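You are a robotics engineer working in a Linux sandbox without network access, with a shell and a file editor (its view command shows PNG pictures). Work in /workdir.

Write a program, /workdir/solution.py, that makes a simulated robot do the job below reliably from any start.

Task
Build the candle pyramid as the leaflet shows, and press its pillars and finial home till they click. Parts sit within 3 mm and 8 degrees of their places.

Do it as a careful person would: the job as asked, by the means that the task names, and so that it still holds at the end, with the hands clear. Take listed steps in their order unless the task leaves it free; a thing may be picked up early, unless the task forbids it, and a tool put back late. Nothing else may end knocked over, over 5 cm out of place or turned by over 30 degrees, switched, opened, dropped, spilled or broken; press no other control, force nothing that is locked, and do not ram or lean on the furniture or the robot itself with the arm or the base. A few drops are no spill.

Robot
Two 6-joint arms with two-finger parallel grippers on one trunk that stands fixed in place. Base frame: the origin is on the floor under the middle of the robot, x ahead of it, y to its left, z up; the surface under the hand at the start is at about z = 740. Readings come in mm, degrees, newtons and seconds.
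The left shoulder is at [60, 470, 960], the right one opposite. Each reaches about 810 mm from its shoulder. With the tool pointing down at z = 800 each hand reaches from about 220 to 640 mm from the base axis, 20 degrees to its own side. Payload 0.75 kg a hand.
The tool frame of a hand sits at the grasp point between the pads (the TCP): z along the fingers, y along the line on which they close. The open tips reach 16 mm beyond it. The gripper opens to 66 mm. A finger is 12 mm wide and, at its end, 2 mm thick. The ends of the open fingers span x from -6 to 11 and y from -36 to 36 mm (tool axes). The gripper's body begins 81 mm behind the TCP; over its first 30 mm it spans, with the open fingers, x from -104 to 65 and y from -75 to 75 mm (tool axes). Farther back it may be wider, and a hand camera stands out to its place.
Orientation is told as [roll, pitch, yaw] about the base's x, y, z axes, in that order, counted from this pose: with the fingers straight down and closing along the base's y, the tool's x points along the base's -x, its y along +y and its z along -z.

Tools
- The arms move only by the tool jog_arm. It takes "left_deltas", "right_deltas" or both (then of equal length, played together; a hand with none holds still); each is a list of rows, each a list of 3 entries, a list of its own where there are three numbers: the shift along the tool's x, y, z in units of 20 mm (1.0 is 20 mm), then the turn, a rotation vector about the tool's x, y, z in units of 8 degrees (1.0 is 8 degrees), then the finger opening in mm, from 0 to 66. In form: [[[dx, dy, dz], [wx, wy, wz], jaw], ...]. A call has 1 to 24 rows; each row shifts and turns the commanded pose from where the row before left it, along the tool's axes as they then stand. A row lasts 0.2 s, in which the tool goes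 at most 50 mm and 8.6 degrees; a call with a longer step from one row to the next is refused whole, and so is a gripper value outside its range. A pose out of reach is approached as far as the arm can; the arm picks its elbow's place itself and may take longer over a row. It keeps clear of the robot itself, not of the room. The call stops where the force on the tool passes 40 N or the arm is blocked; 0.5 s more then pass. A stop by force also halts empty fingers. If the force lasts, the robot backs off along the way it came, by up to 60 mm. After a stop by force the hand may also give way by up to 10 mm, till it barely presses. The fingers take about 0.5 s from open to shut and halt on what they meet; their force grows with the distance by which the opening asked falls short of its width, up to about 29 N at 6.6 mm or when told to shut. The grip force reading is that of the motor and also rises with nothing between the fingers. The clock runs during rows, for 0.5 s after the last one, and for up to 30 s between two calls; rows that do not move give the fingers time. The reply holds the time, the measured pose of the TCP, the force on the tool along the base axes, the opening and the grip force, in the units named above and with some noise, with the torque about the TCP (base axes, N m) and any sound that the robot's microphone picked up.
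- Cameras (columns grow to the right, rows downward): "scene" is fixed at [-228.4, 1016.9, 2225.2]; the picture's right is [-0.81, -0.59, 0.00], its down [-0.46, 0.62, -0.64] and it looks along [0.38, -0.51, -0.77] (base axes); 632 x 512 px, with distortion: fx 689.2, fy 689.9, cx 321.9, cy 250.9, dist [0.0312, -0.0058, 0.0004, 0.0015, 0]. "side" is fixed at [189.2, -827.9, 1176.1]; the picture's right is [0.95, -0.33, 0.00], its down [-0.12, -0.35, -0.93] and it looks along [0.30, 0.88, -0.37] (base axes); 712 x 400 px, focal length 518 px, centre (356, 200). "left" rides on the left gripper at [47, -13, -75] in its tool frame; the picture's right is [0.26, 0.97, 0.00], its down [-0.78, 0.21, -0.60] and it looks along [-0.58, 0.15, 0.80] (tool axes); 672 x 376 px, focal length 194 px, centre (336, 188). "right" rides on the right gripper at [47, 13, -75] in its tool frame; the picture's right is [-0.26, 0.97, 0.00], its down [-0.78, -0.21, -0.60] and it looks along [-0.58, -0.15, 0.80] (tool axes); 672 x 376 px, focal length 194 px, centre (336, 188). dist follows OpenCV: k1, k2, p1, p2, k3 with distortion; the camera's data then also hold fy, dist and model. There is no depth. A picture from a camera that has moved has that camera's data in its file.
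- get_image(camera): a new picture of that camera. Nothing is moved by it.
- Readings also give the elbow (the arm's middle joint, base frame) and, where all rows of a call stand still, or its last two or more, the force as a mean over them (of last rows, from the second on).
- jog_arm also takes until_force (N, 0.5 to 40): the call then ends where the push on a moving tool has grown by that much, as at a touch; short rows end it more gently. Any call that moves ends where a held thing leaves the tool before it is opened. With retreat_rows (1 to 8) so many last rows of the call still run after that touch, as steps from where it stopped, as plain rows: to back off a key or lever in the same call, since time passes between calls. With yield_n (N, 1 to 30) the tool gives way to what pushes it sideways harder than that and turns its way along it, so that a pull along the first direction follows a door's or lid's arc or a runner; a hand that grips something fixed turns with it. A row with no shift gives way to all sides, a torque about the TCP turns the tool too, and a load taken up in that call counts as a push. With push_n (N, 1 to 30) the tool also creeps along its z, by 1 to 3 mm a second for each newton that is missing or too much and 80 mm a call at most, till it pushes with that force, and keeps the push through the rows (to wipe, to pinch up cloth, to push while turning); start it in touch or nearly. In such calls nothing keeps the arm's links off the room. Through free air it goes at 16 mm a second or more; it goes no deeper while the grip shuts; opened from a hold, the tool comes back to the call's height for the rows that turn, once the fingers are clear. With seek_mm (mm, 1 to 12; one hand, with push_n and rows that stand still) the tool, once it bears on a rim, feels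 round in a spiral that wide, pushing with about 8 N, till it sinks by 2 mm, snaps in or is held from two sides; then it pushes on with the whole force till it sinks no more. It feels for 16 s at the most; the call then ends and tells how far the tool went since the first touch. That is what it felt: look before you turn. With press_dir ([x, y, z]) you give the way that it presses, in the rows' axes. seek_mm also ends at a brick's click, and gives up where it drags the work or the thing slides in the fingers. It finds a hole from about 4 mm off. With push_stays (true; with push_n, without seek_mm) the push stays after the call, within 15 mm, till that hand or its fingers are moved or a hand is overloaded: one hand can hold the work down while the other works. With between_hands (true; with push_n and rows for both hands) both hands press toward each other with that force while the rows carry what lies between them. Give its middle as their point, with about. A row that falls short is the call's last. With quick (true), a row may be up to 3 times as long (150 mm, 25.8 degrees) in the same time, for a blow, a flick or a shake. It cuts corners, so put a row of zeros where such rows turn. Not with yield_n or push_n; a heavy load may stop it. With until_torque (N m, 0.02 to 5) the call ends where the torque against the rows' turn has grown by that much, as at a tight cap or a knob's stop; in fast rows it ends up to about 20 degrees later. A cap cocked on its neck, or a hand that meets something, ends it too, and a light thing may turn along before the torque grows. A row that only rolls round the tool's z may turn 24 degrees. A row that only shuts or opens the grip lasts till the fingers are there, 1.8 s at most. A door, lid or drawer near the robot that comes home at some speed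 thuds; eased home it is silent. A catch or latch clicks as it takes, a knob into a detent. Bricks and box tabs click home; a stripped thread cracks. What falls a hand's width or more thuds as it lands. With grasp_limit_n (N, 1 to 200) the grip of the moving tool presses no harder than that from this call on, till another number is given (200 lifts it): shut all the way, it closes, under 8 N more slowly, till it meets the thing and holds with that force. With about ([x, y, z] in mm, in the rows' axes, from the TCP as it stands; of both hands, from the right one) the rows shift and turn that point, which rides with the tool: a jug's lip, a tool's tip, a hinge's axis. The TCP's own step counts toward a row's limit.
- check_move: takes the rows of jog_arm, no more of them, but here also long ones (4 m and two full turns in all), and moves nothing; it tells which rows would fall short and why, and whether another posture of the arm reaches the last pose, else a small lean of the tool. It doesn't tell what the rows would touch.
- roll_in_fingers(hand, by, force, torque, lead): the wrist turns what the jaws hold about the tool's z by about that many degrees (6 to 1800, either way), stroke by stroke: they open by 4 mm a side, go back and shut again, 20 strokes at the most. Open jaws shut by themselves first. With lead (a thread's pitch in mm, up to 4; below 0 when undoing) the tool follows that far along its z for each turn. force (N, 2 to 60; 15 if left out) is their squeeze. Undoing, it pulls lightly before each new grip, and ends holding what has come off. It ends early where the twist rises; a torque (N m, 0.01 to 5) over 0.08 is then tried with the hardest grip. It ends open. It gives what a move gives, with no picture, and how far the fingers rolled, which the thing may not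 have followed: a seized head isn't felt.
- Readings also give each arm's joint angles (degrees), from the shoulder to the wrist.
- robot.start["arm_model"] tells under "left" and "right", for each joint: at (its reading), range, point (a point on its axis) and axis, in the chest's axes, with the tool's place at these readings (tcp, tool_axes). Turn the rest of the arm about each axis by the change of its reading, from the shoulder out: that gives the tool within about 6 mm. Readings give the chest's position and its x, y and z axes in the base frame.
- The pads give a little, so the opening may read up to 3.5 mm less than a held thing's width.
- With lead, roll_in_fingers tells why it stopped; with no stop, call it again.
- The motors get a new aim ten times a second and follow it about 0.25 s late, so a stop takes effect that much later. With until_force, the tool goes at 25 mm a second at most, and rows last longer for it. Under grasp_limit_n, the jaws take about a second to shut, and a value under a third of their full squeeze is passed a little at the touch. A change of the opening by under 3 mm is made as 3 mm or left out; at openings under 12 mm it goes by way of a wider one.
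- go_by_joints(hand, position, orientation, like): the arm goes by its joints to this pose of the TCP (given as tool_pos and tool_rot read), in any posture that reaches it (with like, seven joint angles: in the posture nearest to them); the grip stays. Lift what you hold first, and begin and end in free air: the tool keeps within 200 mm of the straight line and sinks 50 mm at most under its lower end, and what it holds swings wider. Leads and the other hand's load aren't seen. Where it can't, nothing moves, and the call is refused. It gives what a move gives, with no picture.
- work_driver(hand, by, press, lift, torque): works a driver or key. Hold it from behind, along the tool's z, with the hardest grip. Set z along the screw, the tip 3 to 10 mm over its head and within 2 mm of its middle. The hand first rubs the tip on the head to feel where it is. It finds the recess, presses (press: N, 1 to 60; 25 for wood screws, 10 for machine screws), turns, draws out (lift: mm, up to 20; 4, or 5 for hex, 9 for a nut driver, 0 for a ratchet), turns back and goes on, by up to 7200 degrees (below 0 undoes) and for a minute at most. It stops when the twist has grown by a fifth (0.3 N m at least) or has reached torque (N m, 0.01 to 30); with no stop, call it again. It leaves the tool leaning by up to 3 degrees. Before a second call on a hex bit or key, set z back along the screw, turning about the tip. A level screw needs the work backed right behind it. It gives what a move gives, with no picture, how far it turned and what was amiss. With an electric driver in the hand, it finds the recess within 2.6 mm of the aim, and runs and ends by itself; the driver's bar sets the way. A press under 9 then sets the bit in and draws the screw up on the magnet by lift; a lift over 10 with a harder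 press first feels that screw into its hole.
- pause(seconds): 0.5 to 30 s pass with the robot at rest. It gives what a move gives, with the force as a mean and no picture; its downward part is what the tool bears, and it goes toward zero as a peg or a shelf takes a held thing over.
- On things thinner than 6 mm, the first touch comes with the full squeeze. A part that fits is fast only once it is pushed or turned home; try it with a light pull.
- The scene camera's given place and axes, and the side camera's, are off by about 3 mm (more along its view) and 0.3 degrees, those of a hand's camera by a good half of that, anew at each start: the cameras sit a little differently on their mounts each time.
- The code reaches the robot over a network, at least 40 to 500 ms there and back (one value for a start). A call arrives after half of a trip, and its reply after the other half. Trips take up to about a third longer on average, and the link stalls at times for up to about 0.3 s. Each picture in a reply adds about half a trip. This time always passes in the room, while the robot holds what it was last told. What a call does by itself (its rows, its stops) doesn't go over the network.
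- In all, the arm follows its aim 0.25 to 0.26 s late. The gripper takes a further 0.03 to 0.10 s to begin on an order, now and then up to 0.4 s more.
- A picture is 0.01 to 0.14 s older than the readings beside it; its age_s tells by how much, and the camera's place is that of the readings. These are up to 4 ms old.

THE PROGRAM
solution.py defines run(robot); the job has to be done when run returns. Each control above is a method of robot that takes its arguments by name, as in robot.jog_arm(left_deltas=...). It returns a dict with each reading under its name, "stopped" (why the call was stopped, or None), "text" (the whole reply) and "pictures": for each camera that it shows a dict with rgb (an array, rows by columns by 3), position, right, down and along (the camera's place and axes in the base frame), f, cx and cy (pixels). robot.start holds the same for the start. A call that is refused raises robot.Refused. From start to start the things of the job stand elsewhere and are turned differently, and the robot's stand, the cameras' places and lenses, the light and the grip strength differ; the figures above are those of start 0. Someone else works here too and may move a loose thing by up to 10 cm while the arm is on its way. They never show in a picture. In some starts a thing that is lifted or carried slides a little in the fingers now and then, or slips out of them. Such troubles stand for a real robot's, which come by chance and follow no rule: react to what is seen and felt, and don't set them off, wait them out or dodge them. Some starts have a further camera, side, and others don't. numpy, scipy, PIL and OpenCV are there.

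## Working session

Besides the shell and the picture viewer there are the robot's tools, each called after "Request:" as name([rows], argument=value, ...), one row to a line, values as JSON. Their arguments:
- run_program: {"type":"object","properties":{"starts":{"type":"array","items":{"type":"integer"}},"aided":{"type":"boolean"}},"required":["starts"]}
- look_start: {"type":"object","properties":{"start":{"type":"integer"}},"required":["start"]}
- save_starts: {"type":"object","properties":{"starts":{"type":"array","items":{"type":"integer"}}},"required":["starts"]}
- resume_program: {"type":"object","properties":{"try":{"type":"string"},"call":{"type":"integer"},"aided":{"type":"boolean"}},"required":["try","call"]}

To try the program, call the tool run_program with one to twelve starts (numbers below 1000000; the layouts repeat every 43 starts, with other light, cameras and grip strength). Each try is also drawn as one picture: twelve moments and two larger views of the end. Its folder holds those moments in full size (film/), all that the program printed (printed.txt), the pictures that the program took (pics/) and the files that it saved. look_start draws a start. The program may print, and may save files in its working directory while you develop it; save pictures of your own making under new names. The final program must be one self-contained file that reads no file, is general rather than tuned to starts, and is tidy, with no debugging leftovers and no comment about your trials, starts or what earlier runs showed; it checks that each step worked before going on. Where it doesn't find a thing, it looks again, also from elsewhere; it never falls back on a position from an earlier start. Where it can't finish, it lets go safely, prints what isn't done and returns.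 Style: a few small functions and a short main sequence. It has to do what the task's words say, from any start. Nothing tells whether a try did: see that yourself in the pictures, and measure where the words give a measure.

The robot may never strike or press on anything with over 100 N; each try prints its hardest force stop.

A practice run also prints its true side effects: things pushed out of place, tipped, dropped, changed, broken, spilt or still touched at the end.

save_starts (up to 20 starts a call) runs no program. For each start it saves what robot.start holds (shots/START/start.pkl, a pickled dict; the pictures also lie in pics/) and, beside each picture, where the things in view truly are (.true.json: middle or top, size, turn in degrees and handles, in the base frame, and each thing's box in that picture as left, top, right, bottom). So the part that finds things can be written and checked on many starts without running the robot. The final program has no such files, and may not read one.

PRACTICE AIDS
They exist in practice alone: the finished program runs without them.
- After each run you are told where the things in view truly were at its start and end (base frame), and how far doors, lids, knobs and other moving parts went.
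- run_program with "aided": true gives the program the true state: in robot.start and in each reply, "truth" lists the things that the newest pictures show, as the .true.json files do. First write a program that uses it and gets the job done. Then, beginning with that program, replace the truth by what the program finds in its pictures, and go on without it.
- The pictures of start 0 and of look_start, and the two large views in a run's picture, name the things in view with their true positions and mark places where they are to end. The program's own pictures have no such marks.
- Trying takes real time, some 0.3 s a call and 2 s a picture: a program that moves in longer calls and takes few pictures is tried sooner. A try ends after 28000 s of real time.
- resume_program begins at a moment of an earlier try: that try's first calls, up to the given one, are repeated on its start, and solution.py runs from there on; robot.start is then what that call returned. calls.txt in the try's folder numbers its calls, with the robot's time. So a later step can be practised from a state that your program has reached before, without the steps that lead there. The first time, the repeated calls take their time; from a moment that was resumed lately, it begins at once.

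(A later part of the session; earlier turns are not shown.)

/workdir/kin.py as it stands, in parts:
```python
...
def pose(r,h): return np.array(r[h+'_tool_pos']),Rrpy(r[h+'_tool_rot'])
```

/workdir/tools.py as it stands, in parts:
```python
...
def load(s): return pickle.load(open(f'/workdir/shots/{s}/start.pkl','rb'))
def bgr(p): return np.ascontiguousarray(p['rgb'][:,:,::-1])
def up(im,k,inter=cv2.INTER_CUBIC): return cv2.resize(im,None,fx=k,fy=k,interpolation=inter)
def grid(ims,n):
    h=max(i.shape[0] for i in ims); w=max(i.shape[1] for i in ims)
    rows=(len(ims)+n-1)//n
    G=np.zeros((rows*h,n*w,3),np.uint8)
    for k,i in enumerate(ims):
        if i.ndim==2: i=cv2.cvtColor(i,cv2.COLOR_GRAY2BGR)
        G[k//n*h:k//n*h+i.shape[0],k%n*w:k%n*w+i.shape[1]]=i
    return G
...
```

Request:
run_program(starts=[0,43,86,129,172,215])

```text
start 0: the program ran to its end; ended at 40 s after 46 calls; force stops 0; side effects: none; picture: runs/007_start0/film.png
truly, at the start (base frame, mm): pyramid base middle [573.0, 42.0, 755.0], turned -97.0 degrees; turntable middle [372.0, -150.0, 769.0], turned -159.0 degrees; wooden fir middle [365.0, -357.0, 776.0], turned 69.0 degrees; toadstool middle [455.0, -331.0, 770.0], turned 171.0 degrees; snowman middle [429.0, -274.0, 774.0], turned 49.0 degrees; pyramid candle middle [524.0, -136.0, 782.0], turned -86.0 degrees; pyramid candle middle [529.0, -198.0, 782.0], turned -86.0 degrees; pyramid candle middle [534.0, -260.0, 782.0], turned -86.0 degrees; pyramid candle middle [538.0, -322.0, 782.0], turned -86.0 degrees; brass spindle middle [621.0, -319.0, 817.0], turned -86.0 degrees; yoke middle [571.0, 318.0, 761.0], turned -2.0 degrees; rotor hub middle [385.0, 286.0, 762.0], turned -110.0 degrees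; vane middle [396.0, 431.0, 766.0], turned -92.0 degrees; vane middle [444.0, 429.0, 766.0], turned -92.0 degrees; vane middle [492.0, 427.0, 766.0], turned -92.0 degrees; vane middle [540.0, 425.0, 766.0], turned -92.0 degrees
truly, at the end (base frame, mm): pyramid base middle [573.0, 42.0, 755.0], turned -97.0 degrees; turntable middle [372.0, -150.0, 769.0], turned -159.0 degrees; wooden fir middle [365.0, -357.0, 776.0], turned 69.0 degrees; toadstool middle [455.0, -331.0, 770.0], turned 171.0 degrees; snowman middle [429.0, -274.0, 774.0], turned 49.0 degrees; pyramid candle middle [524.0, -136.0, 782.0], turned -86.0 degrees; pyramid candle middle [529.0, -198.0, 782.0], turned -86.0 degrees; pyramid candle middle [534.0, -260.0, 782.0], turned -86.0 degrees; pyramid candle middle [538.0, -322.0, 782.0], turned -86.0 degrees; brass spindle middle [621.0, -319.0, 817.0], turned -86.0 degrees; yoke middle [571.0, 318.0, 761.0], turned -2.0 degrees; rotor hub middle [385.0, 286.0, 762.0], turned -110.0 degrees; vane middle [396.0, 431.0, 766.0], turned -92.0 degrees; vane middle [444.0, 429.0, 766.0], turned -92.0 degrees; vane middle [492.0, 427.0, 766.0], turned -92.0 degrees; vane middle [540.0, 425.0, 766.0], turned -92.0 degrees

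start 43: the program ran to its end; ended at 26 s after 24 calls; force stops 0; side effects: none; picture: runs/007_start43/film.png
truly, at the start (base frame, mm): pyramid base middle [573.0, 42.0, 755.0], turned -97.0 degrees; turntable middle [372.0, -150.0, 769.0], turned -159.0 degrees; wooden fir middle [365.0, -357.0, 776.0], turned 69.0 degrees; toadstool middle [455.0, -331.0, 770.0], turned 171.0 degrees; snowman middle [429.0, -274.0, 774.0], turned 49.0 degrees; pyramid candle middle [524.0, -136.0, 782.0], turned -86.0 degrees; pyramid candle middle [529.0, -198.0, 782.0], turned -86.0 degrees; pyramid candle middle [534.0, -260.0, 782.0], turned -86.0 degrees; pyramid candle middle [538.0, -322.0, 782.0], turned -86.0 degrees; brass spindle middle [621.0, -319.0, 817.0], turned -86.0 degrees; yoke middle [571.0, 318.0, 761.0], turned -2.0 degrees; rotor hub middle [385.0, 286.0, 762.0], turned -110.0 degrees; vane middle [396.0, 431.0, 766.0], turned -92.0 degrees; vane middle [444.0, 429.0, 766.0], turned -92.0 degrees; vane middle [492.0, 427.0, 766.0], turned -92.0 degrees; vane middle [540.0, 425.0, 766.0], turned -92.0 degrees
truly, at the end (base frame, mm): pyramid base middle [573.0, 42.0, 755.0], turned -97.0 degrees; turntable middle [372.0, -150.0, 769.0], turned -159.0 degrees; wooden fir middle [365.0, -357.0, 776.0], turned 69.0 degrees; toadstool middle [455.0, -331.0, 770.0], turned 171.0 degrees; snowman middle [429.0, -274.0, 774.0], turned 49.0 degrees; pyramid candle middle [524.0, -136.0, 782.0], turned -86.0 degrees; pyramid candle middle [529.0, -198.0, 782.0], turned -86.0 degrees; pyramid candle middle [534.0, -260.0, 782.0], turned -86.0 degrees; pyramid candle middle [538.0, -322.0, 782.0], turned -86.0 degrees; brass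 spindle middle [621.0, -319.0, 817.0], turned -86.0 degrees; yoke middle [571.0, 318.0, 761.0], turned -2.0 degrees; rotor hub middle [385.0, 286.0, 762.0], turned -110.0 degrees; vane middle [396.0, 431.0, 766.0], turned -92.0 degrees; vane middle [444.0, 429.0, 766.0], turned -92.0 degrees; vane middle [492.0, 427.0, 766.0], turned -92.0 degrees; vane middle [540.0, 425.0, 766.0], turned -92.0 degrees

start 86: the program ran to its end; ended at 21 s after 24 calls; force stops 0; side effects: none; picture: runs/007_start86/film.png
truly, at the start (base frame, mm): pyramid base middle [573.0, 42.0, 755.0], turned -97.0 degrees; turntable middle [372.0, -150.0, 769.0], turned -159.0 degrees; wooden fir middle [365.0, -357.0, 776.0], turned 69.0 degrees; toadstool middle [455.0, -331.0, 770.0], turned 171.0 degrees; snowman middle [429.0, -274.0, 774.0], turned 49.0 degrees; pyramid candle middle [524.0, -136.0, 782.0], turned -86.0 degrees; pyramid candle middle [529.0, -198.0, 782.0], turned -86.0 degrees; pyramid candle middle [534.0, -260.0, 782.0], turned -86.0 degrees; pyramid candle middle [538.0, -322.0, 782.0], turned -86.0 degrees; brass spindle middle [621.0, -319.0, 817.0], turned -86.0 degrees; yoke middle [571.0, 318.0, 761.0], turned -2.0 degrees; rotor hub middle [385.0, 286.0, 762.0], turned -110.0 degrees; vane middle [396.0, 431.0, 766.0], turned -92.0 degrees; vane middle [444.0, 429.0, 766.0], turned -92.0 degrees; vane middle [492.0, 427.0, 766.0], turned -92.0 degrees; vane middle [540.0, 425.0, 766.0], turned -92.0 degrees
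truly, at the end (base frame, mm): pyramid base middle [432.0, 50.0, 755.0], turned -104.0 degrees; turntable middle [372.0, -150.0, 769.0], turned -159.0 degrees; wooden fir middle [365.0, -357.0, 776.0], turned 69.0 degrees; toadstool middle [455.0, -331.0, 770.0], turned 171.0 degrees; snowman middle [429.0, -274.0, 774.0], turned 49.0 degrees; pyramid candle middle [524.0, -136.0, 782.0], turned -86.0 degrees; pyramid candle middle [529.0, -198.0, 782.0], turned -86.0 degrees; pyramid candle middle [534.0, -260.0, 782.0], turned -86.0 degrees; pyramid candle middle [538.0, -322.0, 782.0], turned -86.0 degrees; brass spindle middle [621.0, -319.0, 817.0], turned -86.0 degrees; yoke middle [571.0, 318.0, 761.0], turned -2.0 degrees; rotor hub middle [385.0, 286.0, 762.0], turned -110.0 degrees; vane middle [396.0, 431.0, 766.0], turned -92.0 degrees; vane middle [444.0, 429.0, 766.0], turned -92.0 degrees; vane middle [492.0, 427.0, 766.0], turned -92.0 degrees; vane middle [540.0, 425.0, 766.0], turned -92.0 degrees

start 129: the program ran to its end; ended at 31 s after 29 calls; force stops 0; side effects: pyramid vane is still touched; picture: runs/007_start129/film.png
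truly, at the start (base frame, mm): pyramid base middle [573.0, 42.0, 755.0], turned -97.0 degrees; turntable middle [372.0, -150.0, 769.0], turned -159.0 degrees; wooden fir middle [365.0, -357.0, 776.0], turned 69.0 degrees; toadstool middle [455.0, -331.0, 770.0], turned 171.0 degrees; snowman middle [429.0, -274.0, 774.0], turned 49.0 degrees; pyramid candle middle [524.0, -136.0, 782.0], turned -86.0 degrees; pyramid candle middle [529.0, -198.0, 782.0], turned -86.0 degrees; pyramid candle middle [534.0, -260.0, 782.0], turned -86.0 degrees; pyramid candle middle [538.0, -322.0, 782.0], turned -86.0 degrees; brass spindle middle [621.0, -319.0, 817.0], turned -86.0 degrees; yoke middle [571.0, 318.0, 761.0], turned -2.0 degrees; rotor hub middle [385.0, 286.0, 762.0], turned -110.0 degrees; vane middle [396.0, 431.0, 766.0], turned -92.0 degrees; vane middle [444.0, 429.0, 766.0], turned -92.0 degrees; vane middle [492.0, 427.0, 766.0], turned -92.0 degrees; vane middle [540.0, 425.0, 766.0], turned -92.0 degrees
truly, at the end (base frame, mm): pyramid base middle [605.0, -45.0, 755.0], turned -93.0 degrees; turntable middle [397.0, -164.0, 769.0], turned -168.0 degrees; wooden fir middle [359.0, -368.0, 776.0], turned 61.0 degrees; toadstool middle [452.0, -356.0, 770.0], turned 162.0 degrees; snowman middle [435.0, -296.0, 774.0], turned 40.0 degrees; pyramid candle middle [549.0, -174.0, 782.0], turned -94.0 degrees; pyramid candle middle [545.0, -236.0, 782.0], turned -94.0 degrees; pyramid candle middle [540.0, -297.0, 782.0], turned -94.0 degrees; pyramid candle middle [536.0, -359.0, 782.0], turned -94.0 degrees; brass spindle middle [618.0, -367.0, 816.0], turned -94.0 degrees; yoke middle [619.0, 128.0, 779.0], turned -23.0 degrees; rotor hub middle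 [470.0, -44.0, 754.0], turned -110.0 degrees; vane middle [337.0, 67.0, 918.0], turned -128.0 degrees; vane middle [388.0, 185.0, 773.0], turned -55.0 degrees; vane middle [427.0, 212.0, 777.0], turned -55.0 degrees; vane middle [466.0, 239.0, 781.0], turned -55.0 degrees

start 172: the program ran to its end; ended at 22 s after 20 calls; force stops 0; side effects: none; picture: runs/007_start172/film.png
truly, at the start (base frame, mm): pyramid base middle [573.0, 42.0, 755.0], turned -97.0 degrees; turntable middle [372.0, -150.0, 769.0], turned -159.0 degrees; wooden fir middle [365.0, -357.0, 776.0], turned 69.0 degrees; toadstool middle [455.0, -331.0, 770.0], turned 171.0 degrees; snowman middle [429.0, -274.0, 774.0], turned 49.0 degrees; pyramid candle middle [524.0, -136.0, 782.0], turned -86.0 degrees; pyramid candle middle [529.0, -198.0, 782.0], turned -86.0 degrees; pyramid candle middle [534.0, -260.0, 782.0], turned -86.0 degrees; pyramid candle middle [538.0, -322.0, 782.0], turned -86.0 degrees; brass spindle middle [621.0, -319.0, 817.0], turned -86.0 degrees; yoke middle [571.0, 318.0, 761.0], turned -2.0 degrees; rotor hub middle [385.0, 286.0, 762.0], turned -110.0 degrees; vane middle [396.0, 431.0, 766.0], turned -92.0 degrees; vane middle [444.0, 429.0, 766.0], turned -92.0 degrees; vane middle [492.0, 427.0, 766.0], turned -92.0 degrees; vane middle [540.0, 425.0, 766.0], turned -92.0 degrees
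truly, at the end (base frame, mm): pyramid base middle [573.0, 42.0, 755.0], turned -97.0 degrees; turntable middle [379.0, -153.0, 769.0], turned -161.0 degrees; wooden fir middle [364.0, -360.0, 776.0], turned 67.0 degrees; toadstool middle [456.0, -439.0, 751.0], turned 173.0 degrees; snowman middle [452.0, -309.0, 759.0], turned 33.0 degrees; pyramid candle middle [535.0, -150.0, 783.0], turned -88.0 degrees; pyramid candle middle [536.0, -213.0, 783.0], turned -86.0 degrees; pyramid candle middle [538.0, -275.0, 783.0], turned -85.0 degrees; pyramid candle middle [539.0, -331.0, 782.0], turned -86.0 degrees; brass spindle middle [620.0, -336.0, 816.0], turned -90.0 degrees; yoke middle [571.0, 318.0, 761.0], turned -2.0 degrees; rotor hub middle [385.0, 286.0, 762.0], turned -110.0 degrees; vane middle [396.0, 431.0, 766.0], turned -92.0 degrees; vane middle [444.0, 429.0, 766.0], turned -92.0 degrees; vane middle [492.0, 427.0, 766.0], turned -92.0 degrees; vane middle [540.0, 425.0, 766.0], turned -92.0 degrees

start 215: the program ran to its end; ended at 63 s after 56 calls; force stops 0; side effects: none; picture: runs/007_start215/film.png
truly, at the start (base frame, mm): pyramid base middle [573.0, 42.0, 755.0], turned -97.0 degrees; turntable middle [372.0, -150.0, 769.0], turned -159.0 degrees; wooden fir middle [365.0, -357.0, 776.0], turned 69.0 degrees; toadstool middle [455.0, -331.0, 770.0], turned 171.0 degrees; snowman middle [429.0, -274.0, 774.0], turned 49.0 degrees; pyramid candle middle [524.0, -136.0, 782.0], turned -86.0 degrees; pyramid candle middle [529.0, -198.0, 782.0], turned -86.0 degrees; pyramid candle middle [534.0, -260.0, 782.0], turned -86.0 degrees; pyramid candle middle [538.0, -322.0, 782.0], turned -86.0 degrees; brass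 spindle middle [621.0, -319.0, 817.0], turned -86.0 degrees; yoke middle [571.0, 318.0, 761.0], turned -2.0 degrees; rotor hub middle [385.0, 286.0, 762.0], turned -110.0 degrees; vane middle [396.0, 431.0, 766.0], turned -92.0 degrees; vane middle [444.0, 429.0, 766.0], turned -92.0 degrees; vane middle [492.0, 427.0, 766.0], turned -92.0 degrees; vane middle [540.0, 425.0, 766.0], turned -92.0 degrees
truly, at the end (base frame, mm): pyramid base middle [573.0, 42.0, 755.0], turned -97.0 degrees; turntable middle [370.0, -149.0, 769.0], turned -160.0 degrees; wooden fir middle [363.0, -357.0, 776.0], turned 68.0 degrees; toadstool middle [450.0, -331.0, 770.0], turned 171.0 degrees; snowman middle [428.0, -271.0, 774.0], turned 44.0 degrees; pyramid candle middle [522.0, -137.0, 782.0], turned -86.0 degrees; pyramid candle middle [526.0, -199.0, 782.0], turned -86.0 degrees; pyramid candle middle [530.0, -261.0, 782.0], turned -86.0 degrees; pyramid candle middle [503.0, -336.0, 761.0], turned -55.0 degrees; brass spindle middle [618.0, -321.0, 816.0], turned -86.0 degrees; yoke middle [571.0, 318.0, 761.0], turned -2.0 degrees; rotor hub middle [385.0, 286.0, 762.0], turned -110.0 degrees; vane middle [396.0, 431.0, 766.0], turned -92.0 degrees; vane middle [444.0, 429.0, 766.0], turned -92.0 degrees; vane middle [492.0, 427.0, 766.0], turned -92.0 degrees; vane middle [540.0, 425.0, 766.0], turned -92.0 degrees
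```

```bash
cd /workdir; tail -qn1 runs/007*/out.txt; cut -c1-175 runs/007_start0/out.txt
```

```text
real 132.37915134429932
real 187.13199543952942
real 84.0049831867218
real 317.75309562683105
real 91.71868944168091
real 97.88458728790283
  1.9  6.0s r cmd [420. -60. 900.] err [0.3 1.4 8.4] [ 0.1 -0.3 -0.1] qerr [ 0.17 -0.49 -0.81 -0.34  1.02  0.35] F [0.3, -0.2, 1.9] w 66.1 reach 494 
  2.7  2.7s r cmd [420. -60. 900.] err [0.3 2.1 8.3] [ 0.3 -0.4 -0. ] qerr [ 0.19 -0.49 -0.73 -0.24  0.74  0.31] F [-1.1, 0.8, 1.8] w 66.1 reach 494 
  3.6  2.8s r cmd [420. -60. 900.] err [0.2 2.  8.1] [ 0.2 -0.3 -0. ] qerr [ 0.19 -0.45 -0.78 -0.23  0.85  0.3 ] F [0.3, 0.2, 1.1] w 66.1 reach 494 
  4.4  2.7s r cmd [420. -60. 900.] err [0.2 1.9 7.8] [ 0.2 -0.3 -0. ] qerr [ 0.18 -0.45 -0.73 -0.23  0.79  0.29] F [0.3, 0.0, 1.7] w 66.1 reach 494 
  5.3  3.2s r cmd [420. -60. 898.] err [0.4 1.6 7.9] [ 0.3 -0.4 -0. ] qerr [ 0.15 -0.53 -0.58 -0.23  0.63  0.25] F [-0.1, 0.4, 1.9] w 66.1 reach 494 
  6.1  3.3s r cmd [420. -60. 896.] err [0.4 1.6 7.8] [ 0.3 -0.4 -0. ] qerr [ 0.15 -0.53 -0.56 -0.23  0.61  0.26] F [0.4, -0.5, 2.0] w 66.1 reach 493 
  7.0  2.4s r cmd [420. -60. 894.] err [0.7 1.2 7.8] [ 0.2 -0.3 -0. ] qerr [ 0.08 -0.51 -0.63 -0.18  0.75  0.17] F [0.6, 0.6, 0.5] w 66.1 reach 493 
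  7.8  2.7s r cmd [420. -60. 892.] err [0.7 1.3 7.6] [ 0.3 -0.4 -0. ] qerr [ 0.09 -0.54 -0.52 -0.21  0.57  0.2 ] F [1.4, 1.1, 1.4] w 66.1 reach 492 
  8.7  2.2s r cmd [420. -60. 894.] err [0.7 1.1 4.8] [ 0.1 -0.3 -0. ] qerr [ 0.07 -0.26 -0.47 -0.18  0.44  0.17] F [-1.9, -1.2, 1.0] w 66.1 reach 493 
  9.5  2.1s r cmd [420. -60. 896.] err [0.3 0.6 2.5] [ 0.  -0.1 -0. ] qerr [ 0.06 -0.11 -0.31 -0.16  0.32  0.16] F [-0.5, -1.8, 0.0] w 66.1 reach 493 
 10.3  2.6s r cmd [420. -60. 898.] err [-0.5 -0.2 -0.1] [-0.2  0.1 -0. ] qerr [ 0.07  0.03 -0.08 -0.14  0.26  0.15] F [-1.4, -1.4, -0.5] w 66.1 reach 494 
 11.2  4.1s r cmd [420. -60. 900.] err [-1.  -0.9 -2.2] [-0.3  0.2 -0. ] qerr [ 0.05  0.12  0.14 -0.11  0.14  0.13] F [-2.3, -2.2, -1.9] w 66.1 reach 494 
 12.1  2.8s r cmd [420. -60. 902.] err [-1.3 -1.3 -4.3] [-0.6  0.3 -0.1] qerr [ 0.08  0.29  0.25 -0.24  0.09  0.25] F [-0.5, -1.1, -1.2] w 66.1 reach 495 
 12.9  3.9s r cmd [420. -60. 904.] err [-1.5 -1.4 -5.5] [-0.6  0.4 -0.1] qerr [ 0.09  0.38  0.3  -0.23  0.03  0.25] F [-1.6, -1.4, -2.0] w 66.1 reach 495 
 13.8  2.7s r cmd [420. -60. 906.] err [-1.7 -1.6 -7.1] [-0.8  0.5 -0.1] qerr [ 0.09  0.54  0.31 -0.21  0.07  0.24] F [-0.8, -0.7, -2.3] w 66.1 reach 496 
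 14.6  2.7s r cmd [420. -60. 908.] err [-1.9 -1.9 -8.7] [-0.9  0.6 -0.1] qerr [ 0.08  0.69  0.34 -0.19  0.09  0.22] F [-0.1, -1.1, -2.3] w 66.1 reach 496 
 15.4  2.7s r cmd [420. -60. 900.] err [0.3 0.7 1.3] [-0.2  0.1 -0. ] qerr [ 0.06  0.15 -0.58 -0.12  0.63  0.13] F [0.6, 1.3, 1.5] w 66.1 reach 494 
 16.3  3.0s r cmd [420. -60. 892.] err [1.  1.8 7.1] [ 0.2 -0.3 -0. ] qerr [ 0.1  -0.34 -0.77 -0.2   0.73  0.2 ] F [0.7, 1.1, 1.9] w 66.1 reach 492 
 17.1  2.7s r cmd [418. -60. 892.] err [2.5 1.4 6.2] [ 0.3 -0.3 -0.1] qerr [-0.09 -0.16 -0.9  -0.02  0.66 -0.01] F [0.4, 0.5, 1.3] w 66.1 reach 491 
 18.0  2.7s r cmd [416. -60. 892.] err [2.4 1.8 3.6] [ 0.1 -0.1 -0.1] qerr [-0.06  0.17 -0.98 -0.02  0.61  0.03] F [1.4, 0.5, 0.9] w 66.1 reach 490 
 18.8  2.8s r cmd [414. -60. 892.] err [1.1 0.8 0.2] [-0.1  0.1 -0.1] qerr [-0.03  0.33 -0.65  0.01  0.52  0.05] F [2.5, 1.6, 0.5] w 66.1 reach 488 
 19.7  2.7s r cmd [412. -60. 892.] err [ 0.8  0.9 -2. ] [-0.3  0.3 -0.1] qerr [-0.    0.57 -0.66  0.02  0.49  0.08] F [2.0, 3.0, 0.0] w 66.1 reach 487 
 20.5  2.5s r cmd [414. -60. 892.] err [-1.2  0.9 -2. ] [-0.4  0.4 -0.1] qerr [ 0.18  0.39 -0.37 -0.05  0.49  0.3 ] F [0.8, 1.2, 0.5] w 66.1 reach 488 
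 21.4  3.8s r cmd [416. -60. 892.] err [-2.3  0.3 -1.9] [-0.3  0.2  0.1] qerr [ 0.25  0.12  0.09 -0.15  0.2   0.25] F [-1.7, -2.3, -0.9] w 66.1 reach 490 
 22.2  3.1s r cmd [418. -60. 892.] err [-2.3  0.3  0.2] [-0.2  0.1  0.1] qerr [ 0.26 -0.14  0.15 -0.18  0.2   0.27] F [-3.1, -3.1, -0.4] w 66.1 reach 491 
 23.1  3.1s r cmd [420. -60. 892.] err [-2.   0.1  1.4] [-0.1 -0.1  0.1] qerr [ 0.22 -0.33  0.27 -0.19  0.07  0.23] F [-3.3, -3.0, 0.1] w 66.1 reach 492 
 23.9  3.0s r cmd [422. -60. 892.] err [-1.7  0.1  2.6] [ 0.  -0.1 -0. ] qerr [ 0.21 -0.43  0.22 -0.23  0.12  0.34] F [-3.4, -3.3, -0.2] w 66.1 reach 493 
 24.8  2.2s r cmd [424. -60. 892.] err [-2.  -0.3  2. ] [ 0.  -0.1 -0. ] qerr [ 0.2  -0.48  0.43 -0.24 -0.04  0.34] F [-3.2, -3.2, -0.2] w 66.1 reach 495 
 25.6  2.3s r cmd [426. -60. 892.] err [-1.7 -0.1  1.9] [-0.1 -0.1 -0. ] qerr [ 0.19 -0.36  0.22 -0.21  0.15  0.31] F [-3.5, -3.2, 0.4] w 66.1 reach 496 
 26.4  3.2s r cmd [428. -60. 892.] err [-2.3 -0.3  2.7] [-0.1 -0.1 -0. ] qerr [ 0.22 -0.52  0.33 -0.23  0.19  0.36] F [-2.9, -3.1, -0.8] w 66.1 reach 497 
 27.3  2.7s r cmd [420. -60. 892.] err [ 0.8  0.4 -1.5] [-0.3  0.3  0. ] qerr [-0.05  0.47 -0.59  0.08  0.52 -0.1 ] F [1.5, 2.6, -0.7] w 66.1 reach 492 
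 28.1  2.7s r cmd [412. -60. 892.] err [ -0.8  -0.6 -10.3] [-0.9  0.8 -0. ] qerr [ 0.03  1.23 -0.25 -0.01  0.23  0.06] F [4.0, 4.9, -1.4] w 66.1 reach 487 
 29.0  2.2s r cmd [412. -62. 892.] err [-1.6  0.4 -9.3] [-0.9  0.8 -0. ] qerr [ 0.18  1.19 -0.4  -0.07  0.42  0.24] F [4.2, 4.1, -1.0] w 66.1 reach 486 
 29.8  2.3s r cmd [412. -64. 892.] err [-2.6  0.1 -9.8] [-1.1  0.8  0. ] qerr [ 0.28  1.13 -0.2  -0.2   0.4   0.33] F [4.7, 5.2, -2.5] w 66.1 reach 484 
 30.7  3.1s r cmd [412. -66. 892.] err [-2.1  0.5 -9. ] [-1.   0.7  0. ] qerr [ 0.27  1.13 -0.34 -0.21  0.43  0.32] F [4.0, 5.1, -1.5] w 66.1 reach 483 
 31.5  3.4s r cmd [412. -68. 892.] err [-1.2  0.4 -9.7] [-1.   0.7  0. ] qerr [ 0.18  1.28 -0.44 -0.18  0.38  0.21] F [3.9, 5.7, -0.9] w 66.1 reach 481 
 32.4  2.8s r cmd [412. -66. 892.] err [-1.4 -1.7 -9.2] [-1.   0.7  0. ] qerr [ 0.03  0.93  0.05 -0.11  0.24  0.03] F [0.2, -0.1, -3.3] w 66.1 reach 483 
 33.2  2.8s r cmd [412. -64. 892.] err [-0.9 -3.  -7.6] [-0.8  0.6 -0.1] qerr [-0.1   0.58  0.35 -0.12  0.08  0.01] F [-0.9, -1.1, -1.8] w 66.1 reach 484 
 34.1  3.1s r cmd [412. -62. 892.] err [-1.2 -2.2 -5. ] [-0.6  0.4 -0.1] qerr [-0.03  0.3   0.36 -0.09  0.05  0.15] F [-1.0, -1.5, -1.0] w 66.1 reach 486 
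 34.9  2.4s r cmd [412. -60. 892.] err [-0.2 -2.6 -2.6] [-0.3  0.3 -0.1] qerr [-0.18  0.02  0.41  0.08 -0.03 -0.12] F [-1.4, -2.9, -0.3] w 66.1 reach 487 
 35.8  2.4s r cmd [412. -58. 892.] err [-0.8 -1.2  0.3] [-0.1  0.1 -0.1] qerr [-0.01 -0.23  0.31 -0.03  0.03  0.11] F [-2.5, -3.4, -0.7] w 66.1 reach 489 
 36.6  3.4s r cmd [412. -56. 892.] err [ 0.3 -1.2  1.9] [ 0.1 -0.1 -0.1] qerr [-0.1  -0.32  0.18 -0.01  0.04 -0.  ] F [-3.0, -4.0, 0.2] w 66.1 reach 490 
 37.5  2.2s r cmd [412. -54. 892.] err [ 0.3 -2.   1.7] [ 0.1 -0.1 -0.1] qerr [-0.16 -0.42  0.4   0.01 -0.08 -0.07] F [-2.3, -4.8, -0.5] w 66.1 reach 492 
 38.3  2.3s r cmd [412. -52. 892.] err [-0.1 -1.2  1.9] [ 0.1 -0.1 -0.1] qerr [-0.06 -0.37  0.27 -0.03  0.    0.05] F [-3.4, -3.9, -0.1] w 66.1 reach 493 
 39.2  2.6s r cmd [412. -60. 892.] err [-0.3  2.  -3.6] [-0.5  0.4 -0. ] qerr [ 0.2   0.82 -0.81 -0.14  0.6   0.28] F [2.9, 3.0, 0.7] w 66.1 reach 487 
 40.0  3.0s r cmd [412. -68. 892.] err [ -0.4   1.4 -10. ] [-1.1  0.8 -0.1] qerr [ 0.19  1.58 -0.92 -0.21  0.66  0.34] F [3.6, 4.6, -1.2] w 66.1 reach 481 
real 132.37915134429932
```

```bash
cd /workdir; cat >> tools.py <<'E'
def runlog(run): return pickle.load(open(f'/workdir/runs/{run}/log.pkl','rb'))
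def runpics(run): return [e['pic'] for e in runlog(run) if e['kind']=='pic']
def show(P,idx,name='a',k=2.0,box=(90,376,130,542),n=3):
    ims=[]
    for i in idx:
        im=bgr(P[i])
        im=up(im[::-1,::-1][box[0]:box[1],box[2]:box[3]],k) if im.shape[0]==376 else cv2.resize(im,(int((box[3]-box[2])*k),int((box[1]-box[0])*k)))
        cv2.putText(im,str(i),(5,25),0,1,(0,255,255),2);ims.append(im)
    cv2.imwrite(f'/workdir/v/{name}.png',grid(ims,n))
E
sed 's/qerr.*\] F/F/' runs/007_start86/out.txt | grep -v pic | cut -c1-130; sed 's/qerr.*\] F/F/' runs/007_start129/out.txt | grep -v pic | cut -c1-130|head -9; python3 -c "
from tools import *
show(runpics('007_start43'),range(12),'a',1.5)
show(runpics('007_start129'),range(13),'b',1.15,n=4)
"
```

```text
  2.4  7.0s l cmd [573.  42. 830.] err [-1.9  1.1 -0.9] [0.5 0.6 0.1] F [-5.7, 3.8, 1.3] w 66.0 reach 554 
  3.3  3.5s l cmd [574.9  40.9 830.9] err [-0.5 -0.3  0.3] [0.3 0.3 0.2] F [-3.4, 1.5, 1.4] w 66.0 reach 554 
  4.8  4.0s l cmd [573.  42. 785.] err [ 0.9 -1.9  2.8] [-0.3  0.1  0.1] F [-0.7, 1.2, 1.0] w 40.0 reach 553 
  5.6  2.9s l cmd [572.1  43.9 782.2] err [ 1.3 -2.6  2.4] [-0.3 -0.   0.2] F [2.2, -1.2, 1.2] w 40.0 reach 552 
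  7.0  2.7s l cmd [573.  42. 772.] err [0.  0.  2.8] [ 0.2  0.1 -0. ] F [-5.2, 4.5, 4.5] w 40.0 reach 554 
  7.9  3.5s l cmd [573.   42.  769.2] err [ 1.2 -1.1  5.5] [ 0.1 -0.1 -0.1] F [-3.5, 3.4, 4.9] w 40.0 reach 553 
  9.6  6.0s l cmd [573.   42.  769.2] err [-1.3 -4.3  4.9] [-0.  -0.1 -0.3] F [-5.2, 4.0, 5.9] w 21.3 reach 553 
 11.1  5.2s l cmd [573.   42.  769.2] err [-1.2 -4.3  4.9] [-0.  -0.1 -0.3] F [-6.2, 4.0, 7.3] w 21.3 reach 553 
 12.4  6.3s l cmd [573.   42.  799.2] err [ -5.1   1.3 -22.2] [ 1.5  1.2 -0.7] F [6.6, -6.5, -4.8] w 20.3 reach 553 
 13.6  6.1s l cmd [573.   42.  799.2] err [ -5.4   1.7 -21.9] [ 1.6  1.3 -0.7] F [5.1, -4.4, -6.7] w 20.3 reach 553 
 16.4 12.0s l cmd [423.   42.  799.2] err [ -1.6   5.7 -17.8] [1.9 1.  0.1] F [3.3, -4.8, -6.3] w 20.3 reach 448 
 18.4  9.5s l cmd [423.   42.  769.2] err [ 2.3 -0.3 11. ] [-0.2 -0.9 -0.1] F [-6.6, 8.1, 14.6] w 20.3 reach 449 
 19.9  5.5s l cmd [423.   42.  769.2] err [ 0.6 -2.2  6.3] [-0.4 -0.7 -0.5] F [-1.9, 1.5, 4.9] w 50.2 reach 449 
 20.9  3.6s l cmd [423.   42.  849.2] err [ -3.    3.9 -15. ] [ 1.2  0.5 -0.4] F [-0.2, -0.7, -2.2] w 50.2 reach 451 
real 97.88458728790283
  2.9  9.5s l cmd [398. 467. 840.] err [ 2.6 -2.   3.1] [-0.6 -0.6  0. ] F [0.6, 0.2, 1.6] w 65.9 reach 347 
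  3.8  3.3s l cmd [395.4 469.  836.9] err [ 2.9 -2.1  2.2] [-0.7 -0.7  0. ] F [0.8, -0.4, 0.0] w 65.9 reach 346 
  5.4  5.7s l cmd [398. 467. 800.] err [ 2.5 -1.6  3.3] [-0.4 -0.6  0.1] F [0.4, -0.2, 0.1] w 24.5 reach 340 
  6.5  4.2s l cmd [395.5 468.6 796.7] err [ 3.5 -1.9  3.7] [-0.5 -0.7  0.1] F [0.0, 0.1, 1.3] w 24.5 reach 340 
  7.7  3.3s l cmd [398. 467. 787.] err [ 3.5 -1.4  4. ] [-0.4 -0.7 -0.1] F [0.6, -0.6, 0.7] w 24.5 reach 339 
  8.7  2.4s l cmd [394.5 468.4 783. ] err [ 4.1 -2.9  2.9] [-0.8 -0.5 -0.1] F [-0.9, -0.9, 0.6] w 24.5 reach 338 
 10.4  9.8s l cmd [394.5 468.4 783. ] err [ 3.5 -2.4  2.9] [-0.5 -0.4 -1.1] F [2.5, 0.1, 3.6] w 4.0 reach 338 
 11.8 10.6s l cmd [394.5 468.4 843. ] err [ -6.4  -2.6 -10. ] [-0.5  1.8 -1.1] F [-0.4, -0.8, -6.5] w 4.0 reach 347 
 14.6 27.9s l cmd [360. 100. 930.] err [ 4.  12.4 -0.9] [0.7 0.2 3.3] F [-4.8, 6.9, -1.8] w 8.3 reach 506 
```

View /workdir/v/a.png

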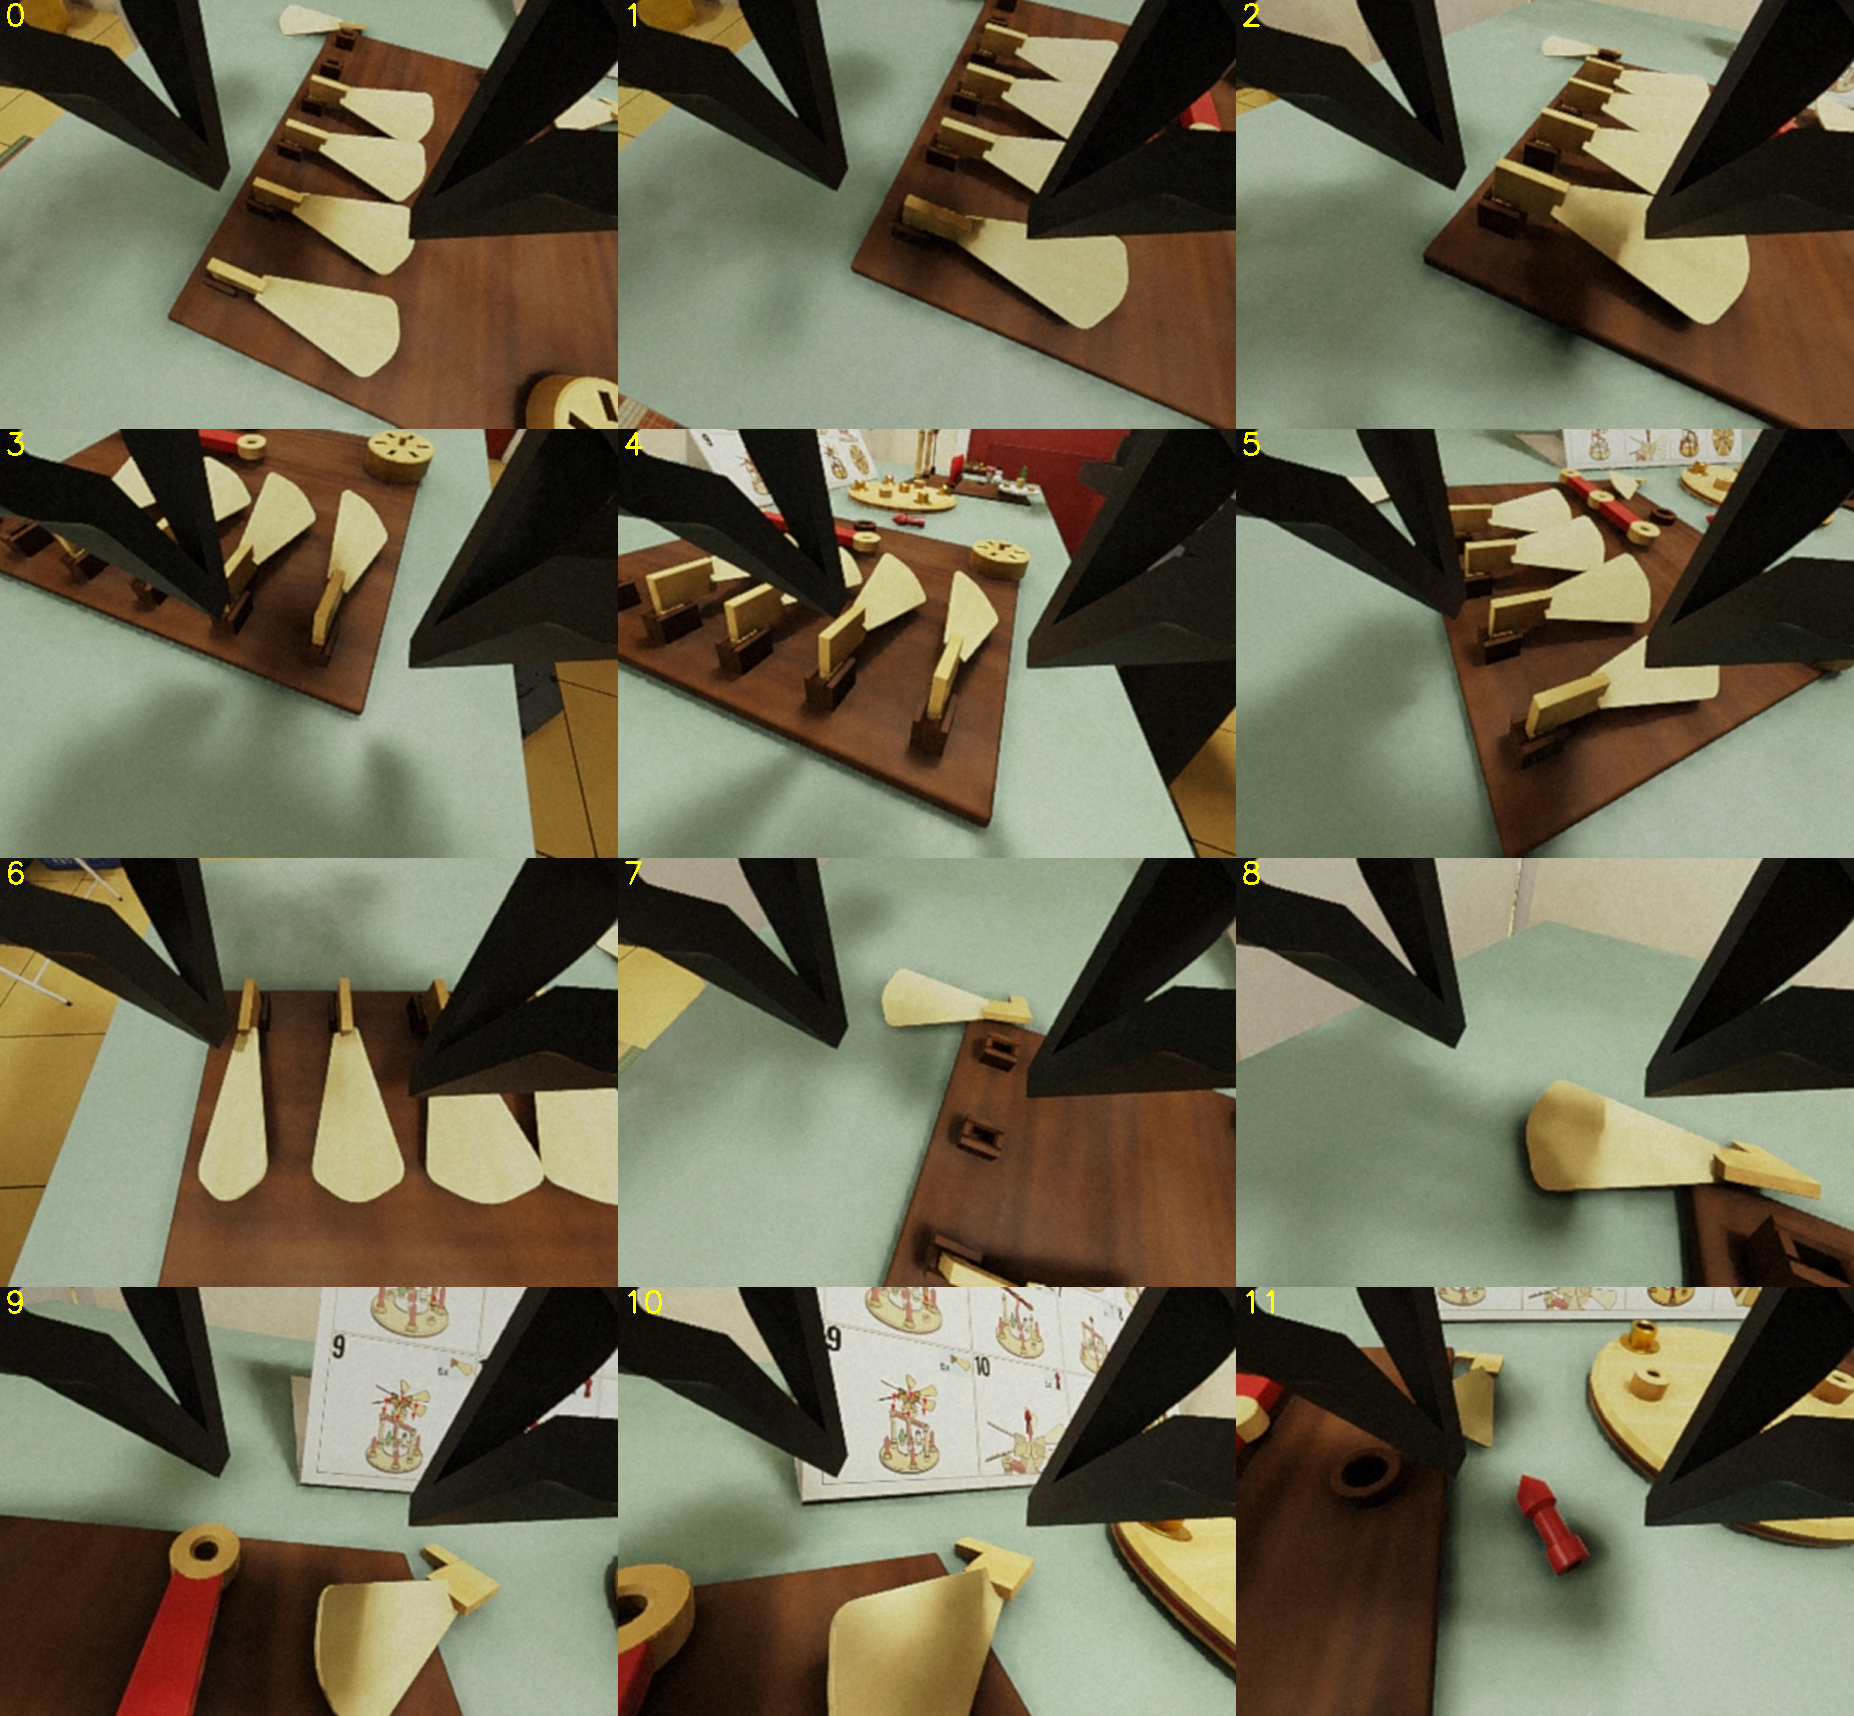

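View /workdir/v/b.png

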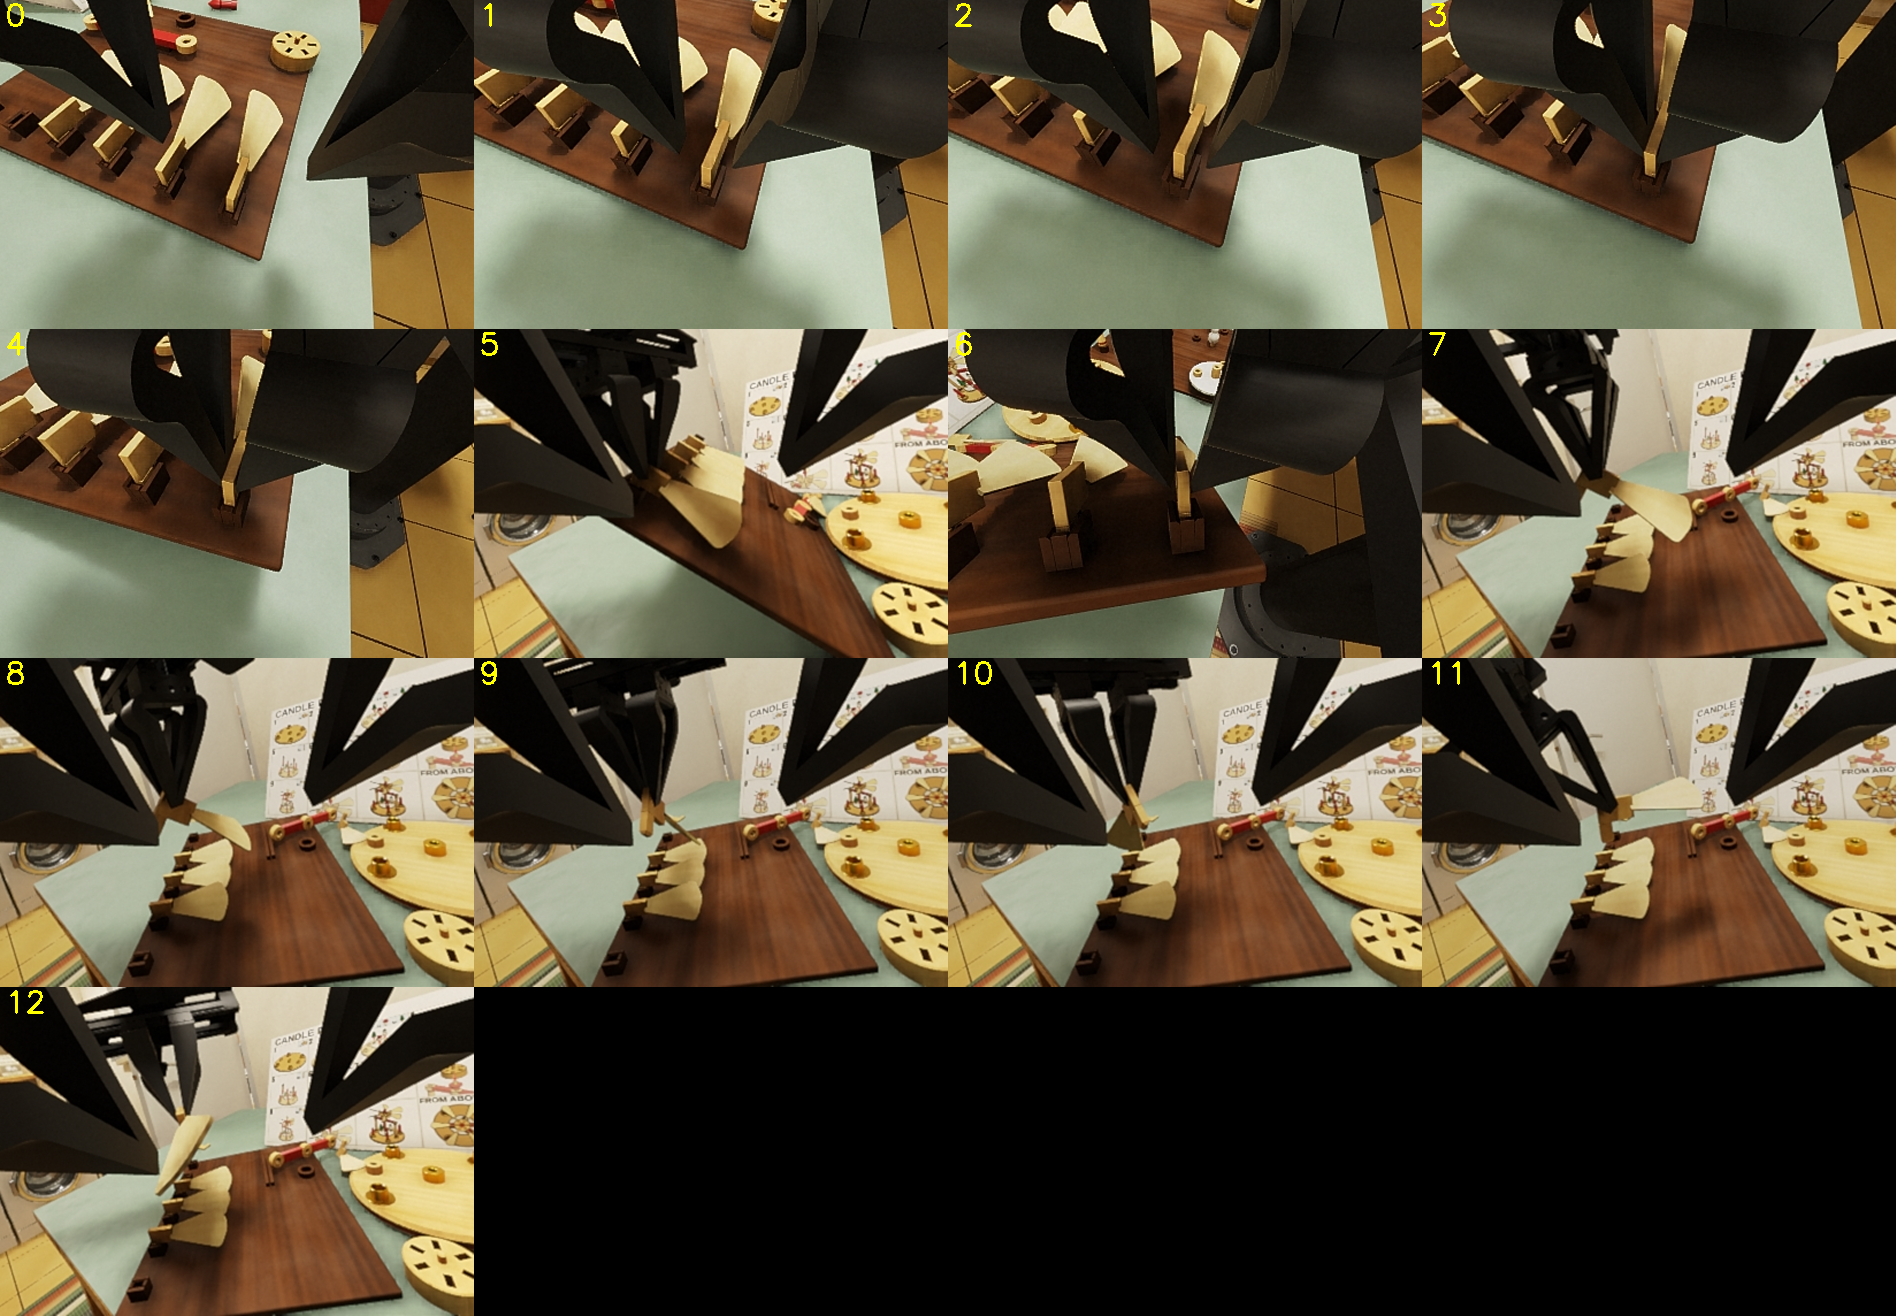

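```bash
cd /workdir
python3 -c "
from tools import *
from kin import *
np.set_printoptions(precision=2,suppress=True,linewidth=200)
ims=[]
for h in('left','right'):
    A=np.zeros((376,672));C=[]
    for s in range(46):
        d=load(s);p=d['pictures'][h];g=p['rgb'].max(2);A+=g<55
        P,R=pose(d,h);Rc=R.T@np.c_[p['right'],p['down'],p['along']]
        C.append(np.r_[R.T@(p['position']-P),Rot.from_matrix(Rc).as_euler('xyz',degrees=True)])
    print(np.mean(C,0),np.std(C,0))
    ims.append(up((A/46*255).astype('u1')[100:220,230:440],4,cv2.INTER_NEAREST))
    ims.append(up((A/46*255).astype('u1'),1.25))
cv2.imwrite('v/a.png',grid(ims,2))
"
```

```text
[ 47.19 -12.49 -74.59 -36.62  -0.    75.16] [0.21 0.22 0.19 0.05 0.05 0.06]
[ 47.34  12.54 -74.49 -36.62  -0.01 104.82] [0.55 0.53 0.21 0.06 0.06 0.05]
```

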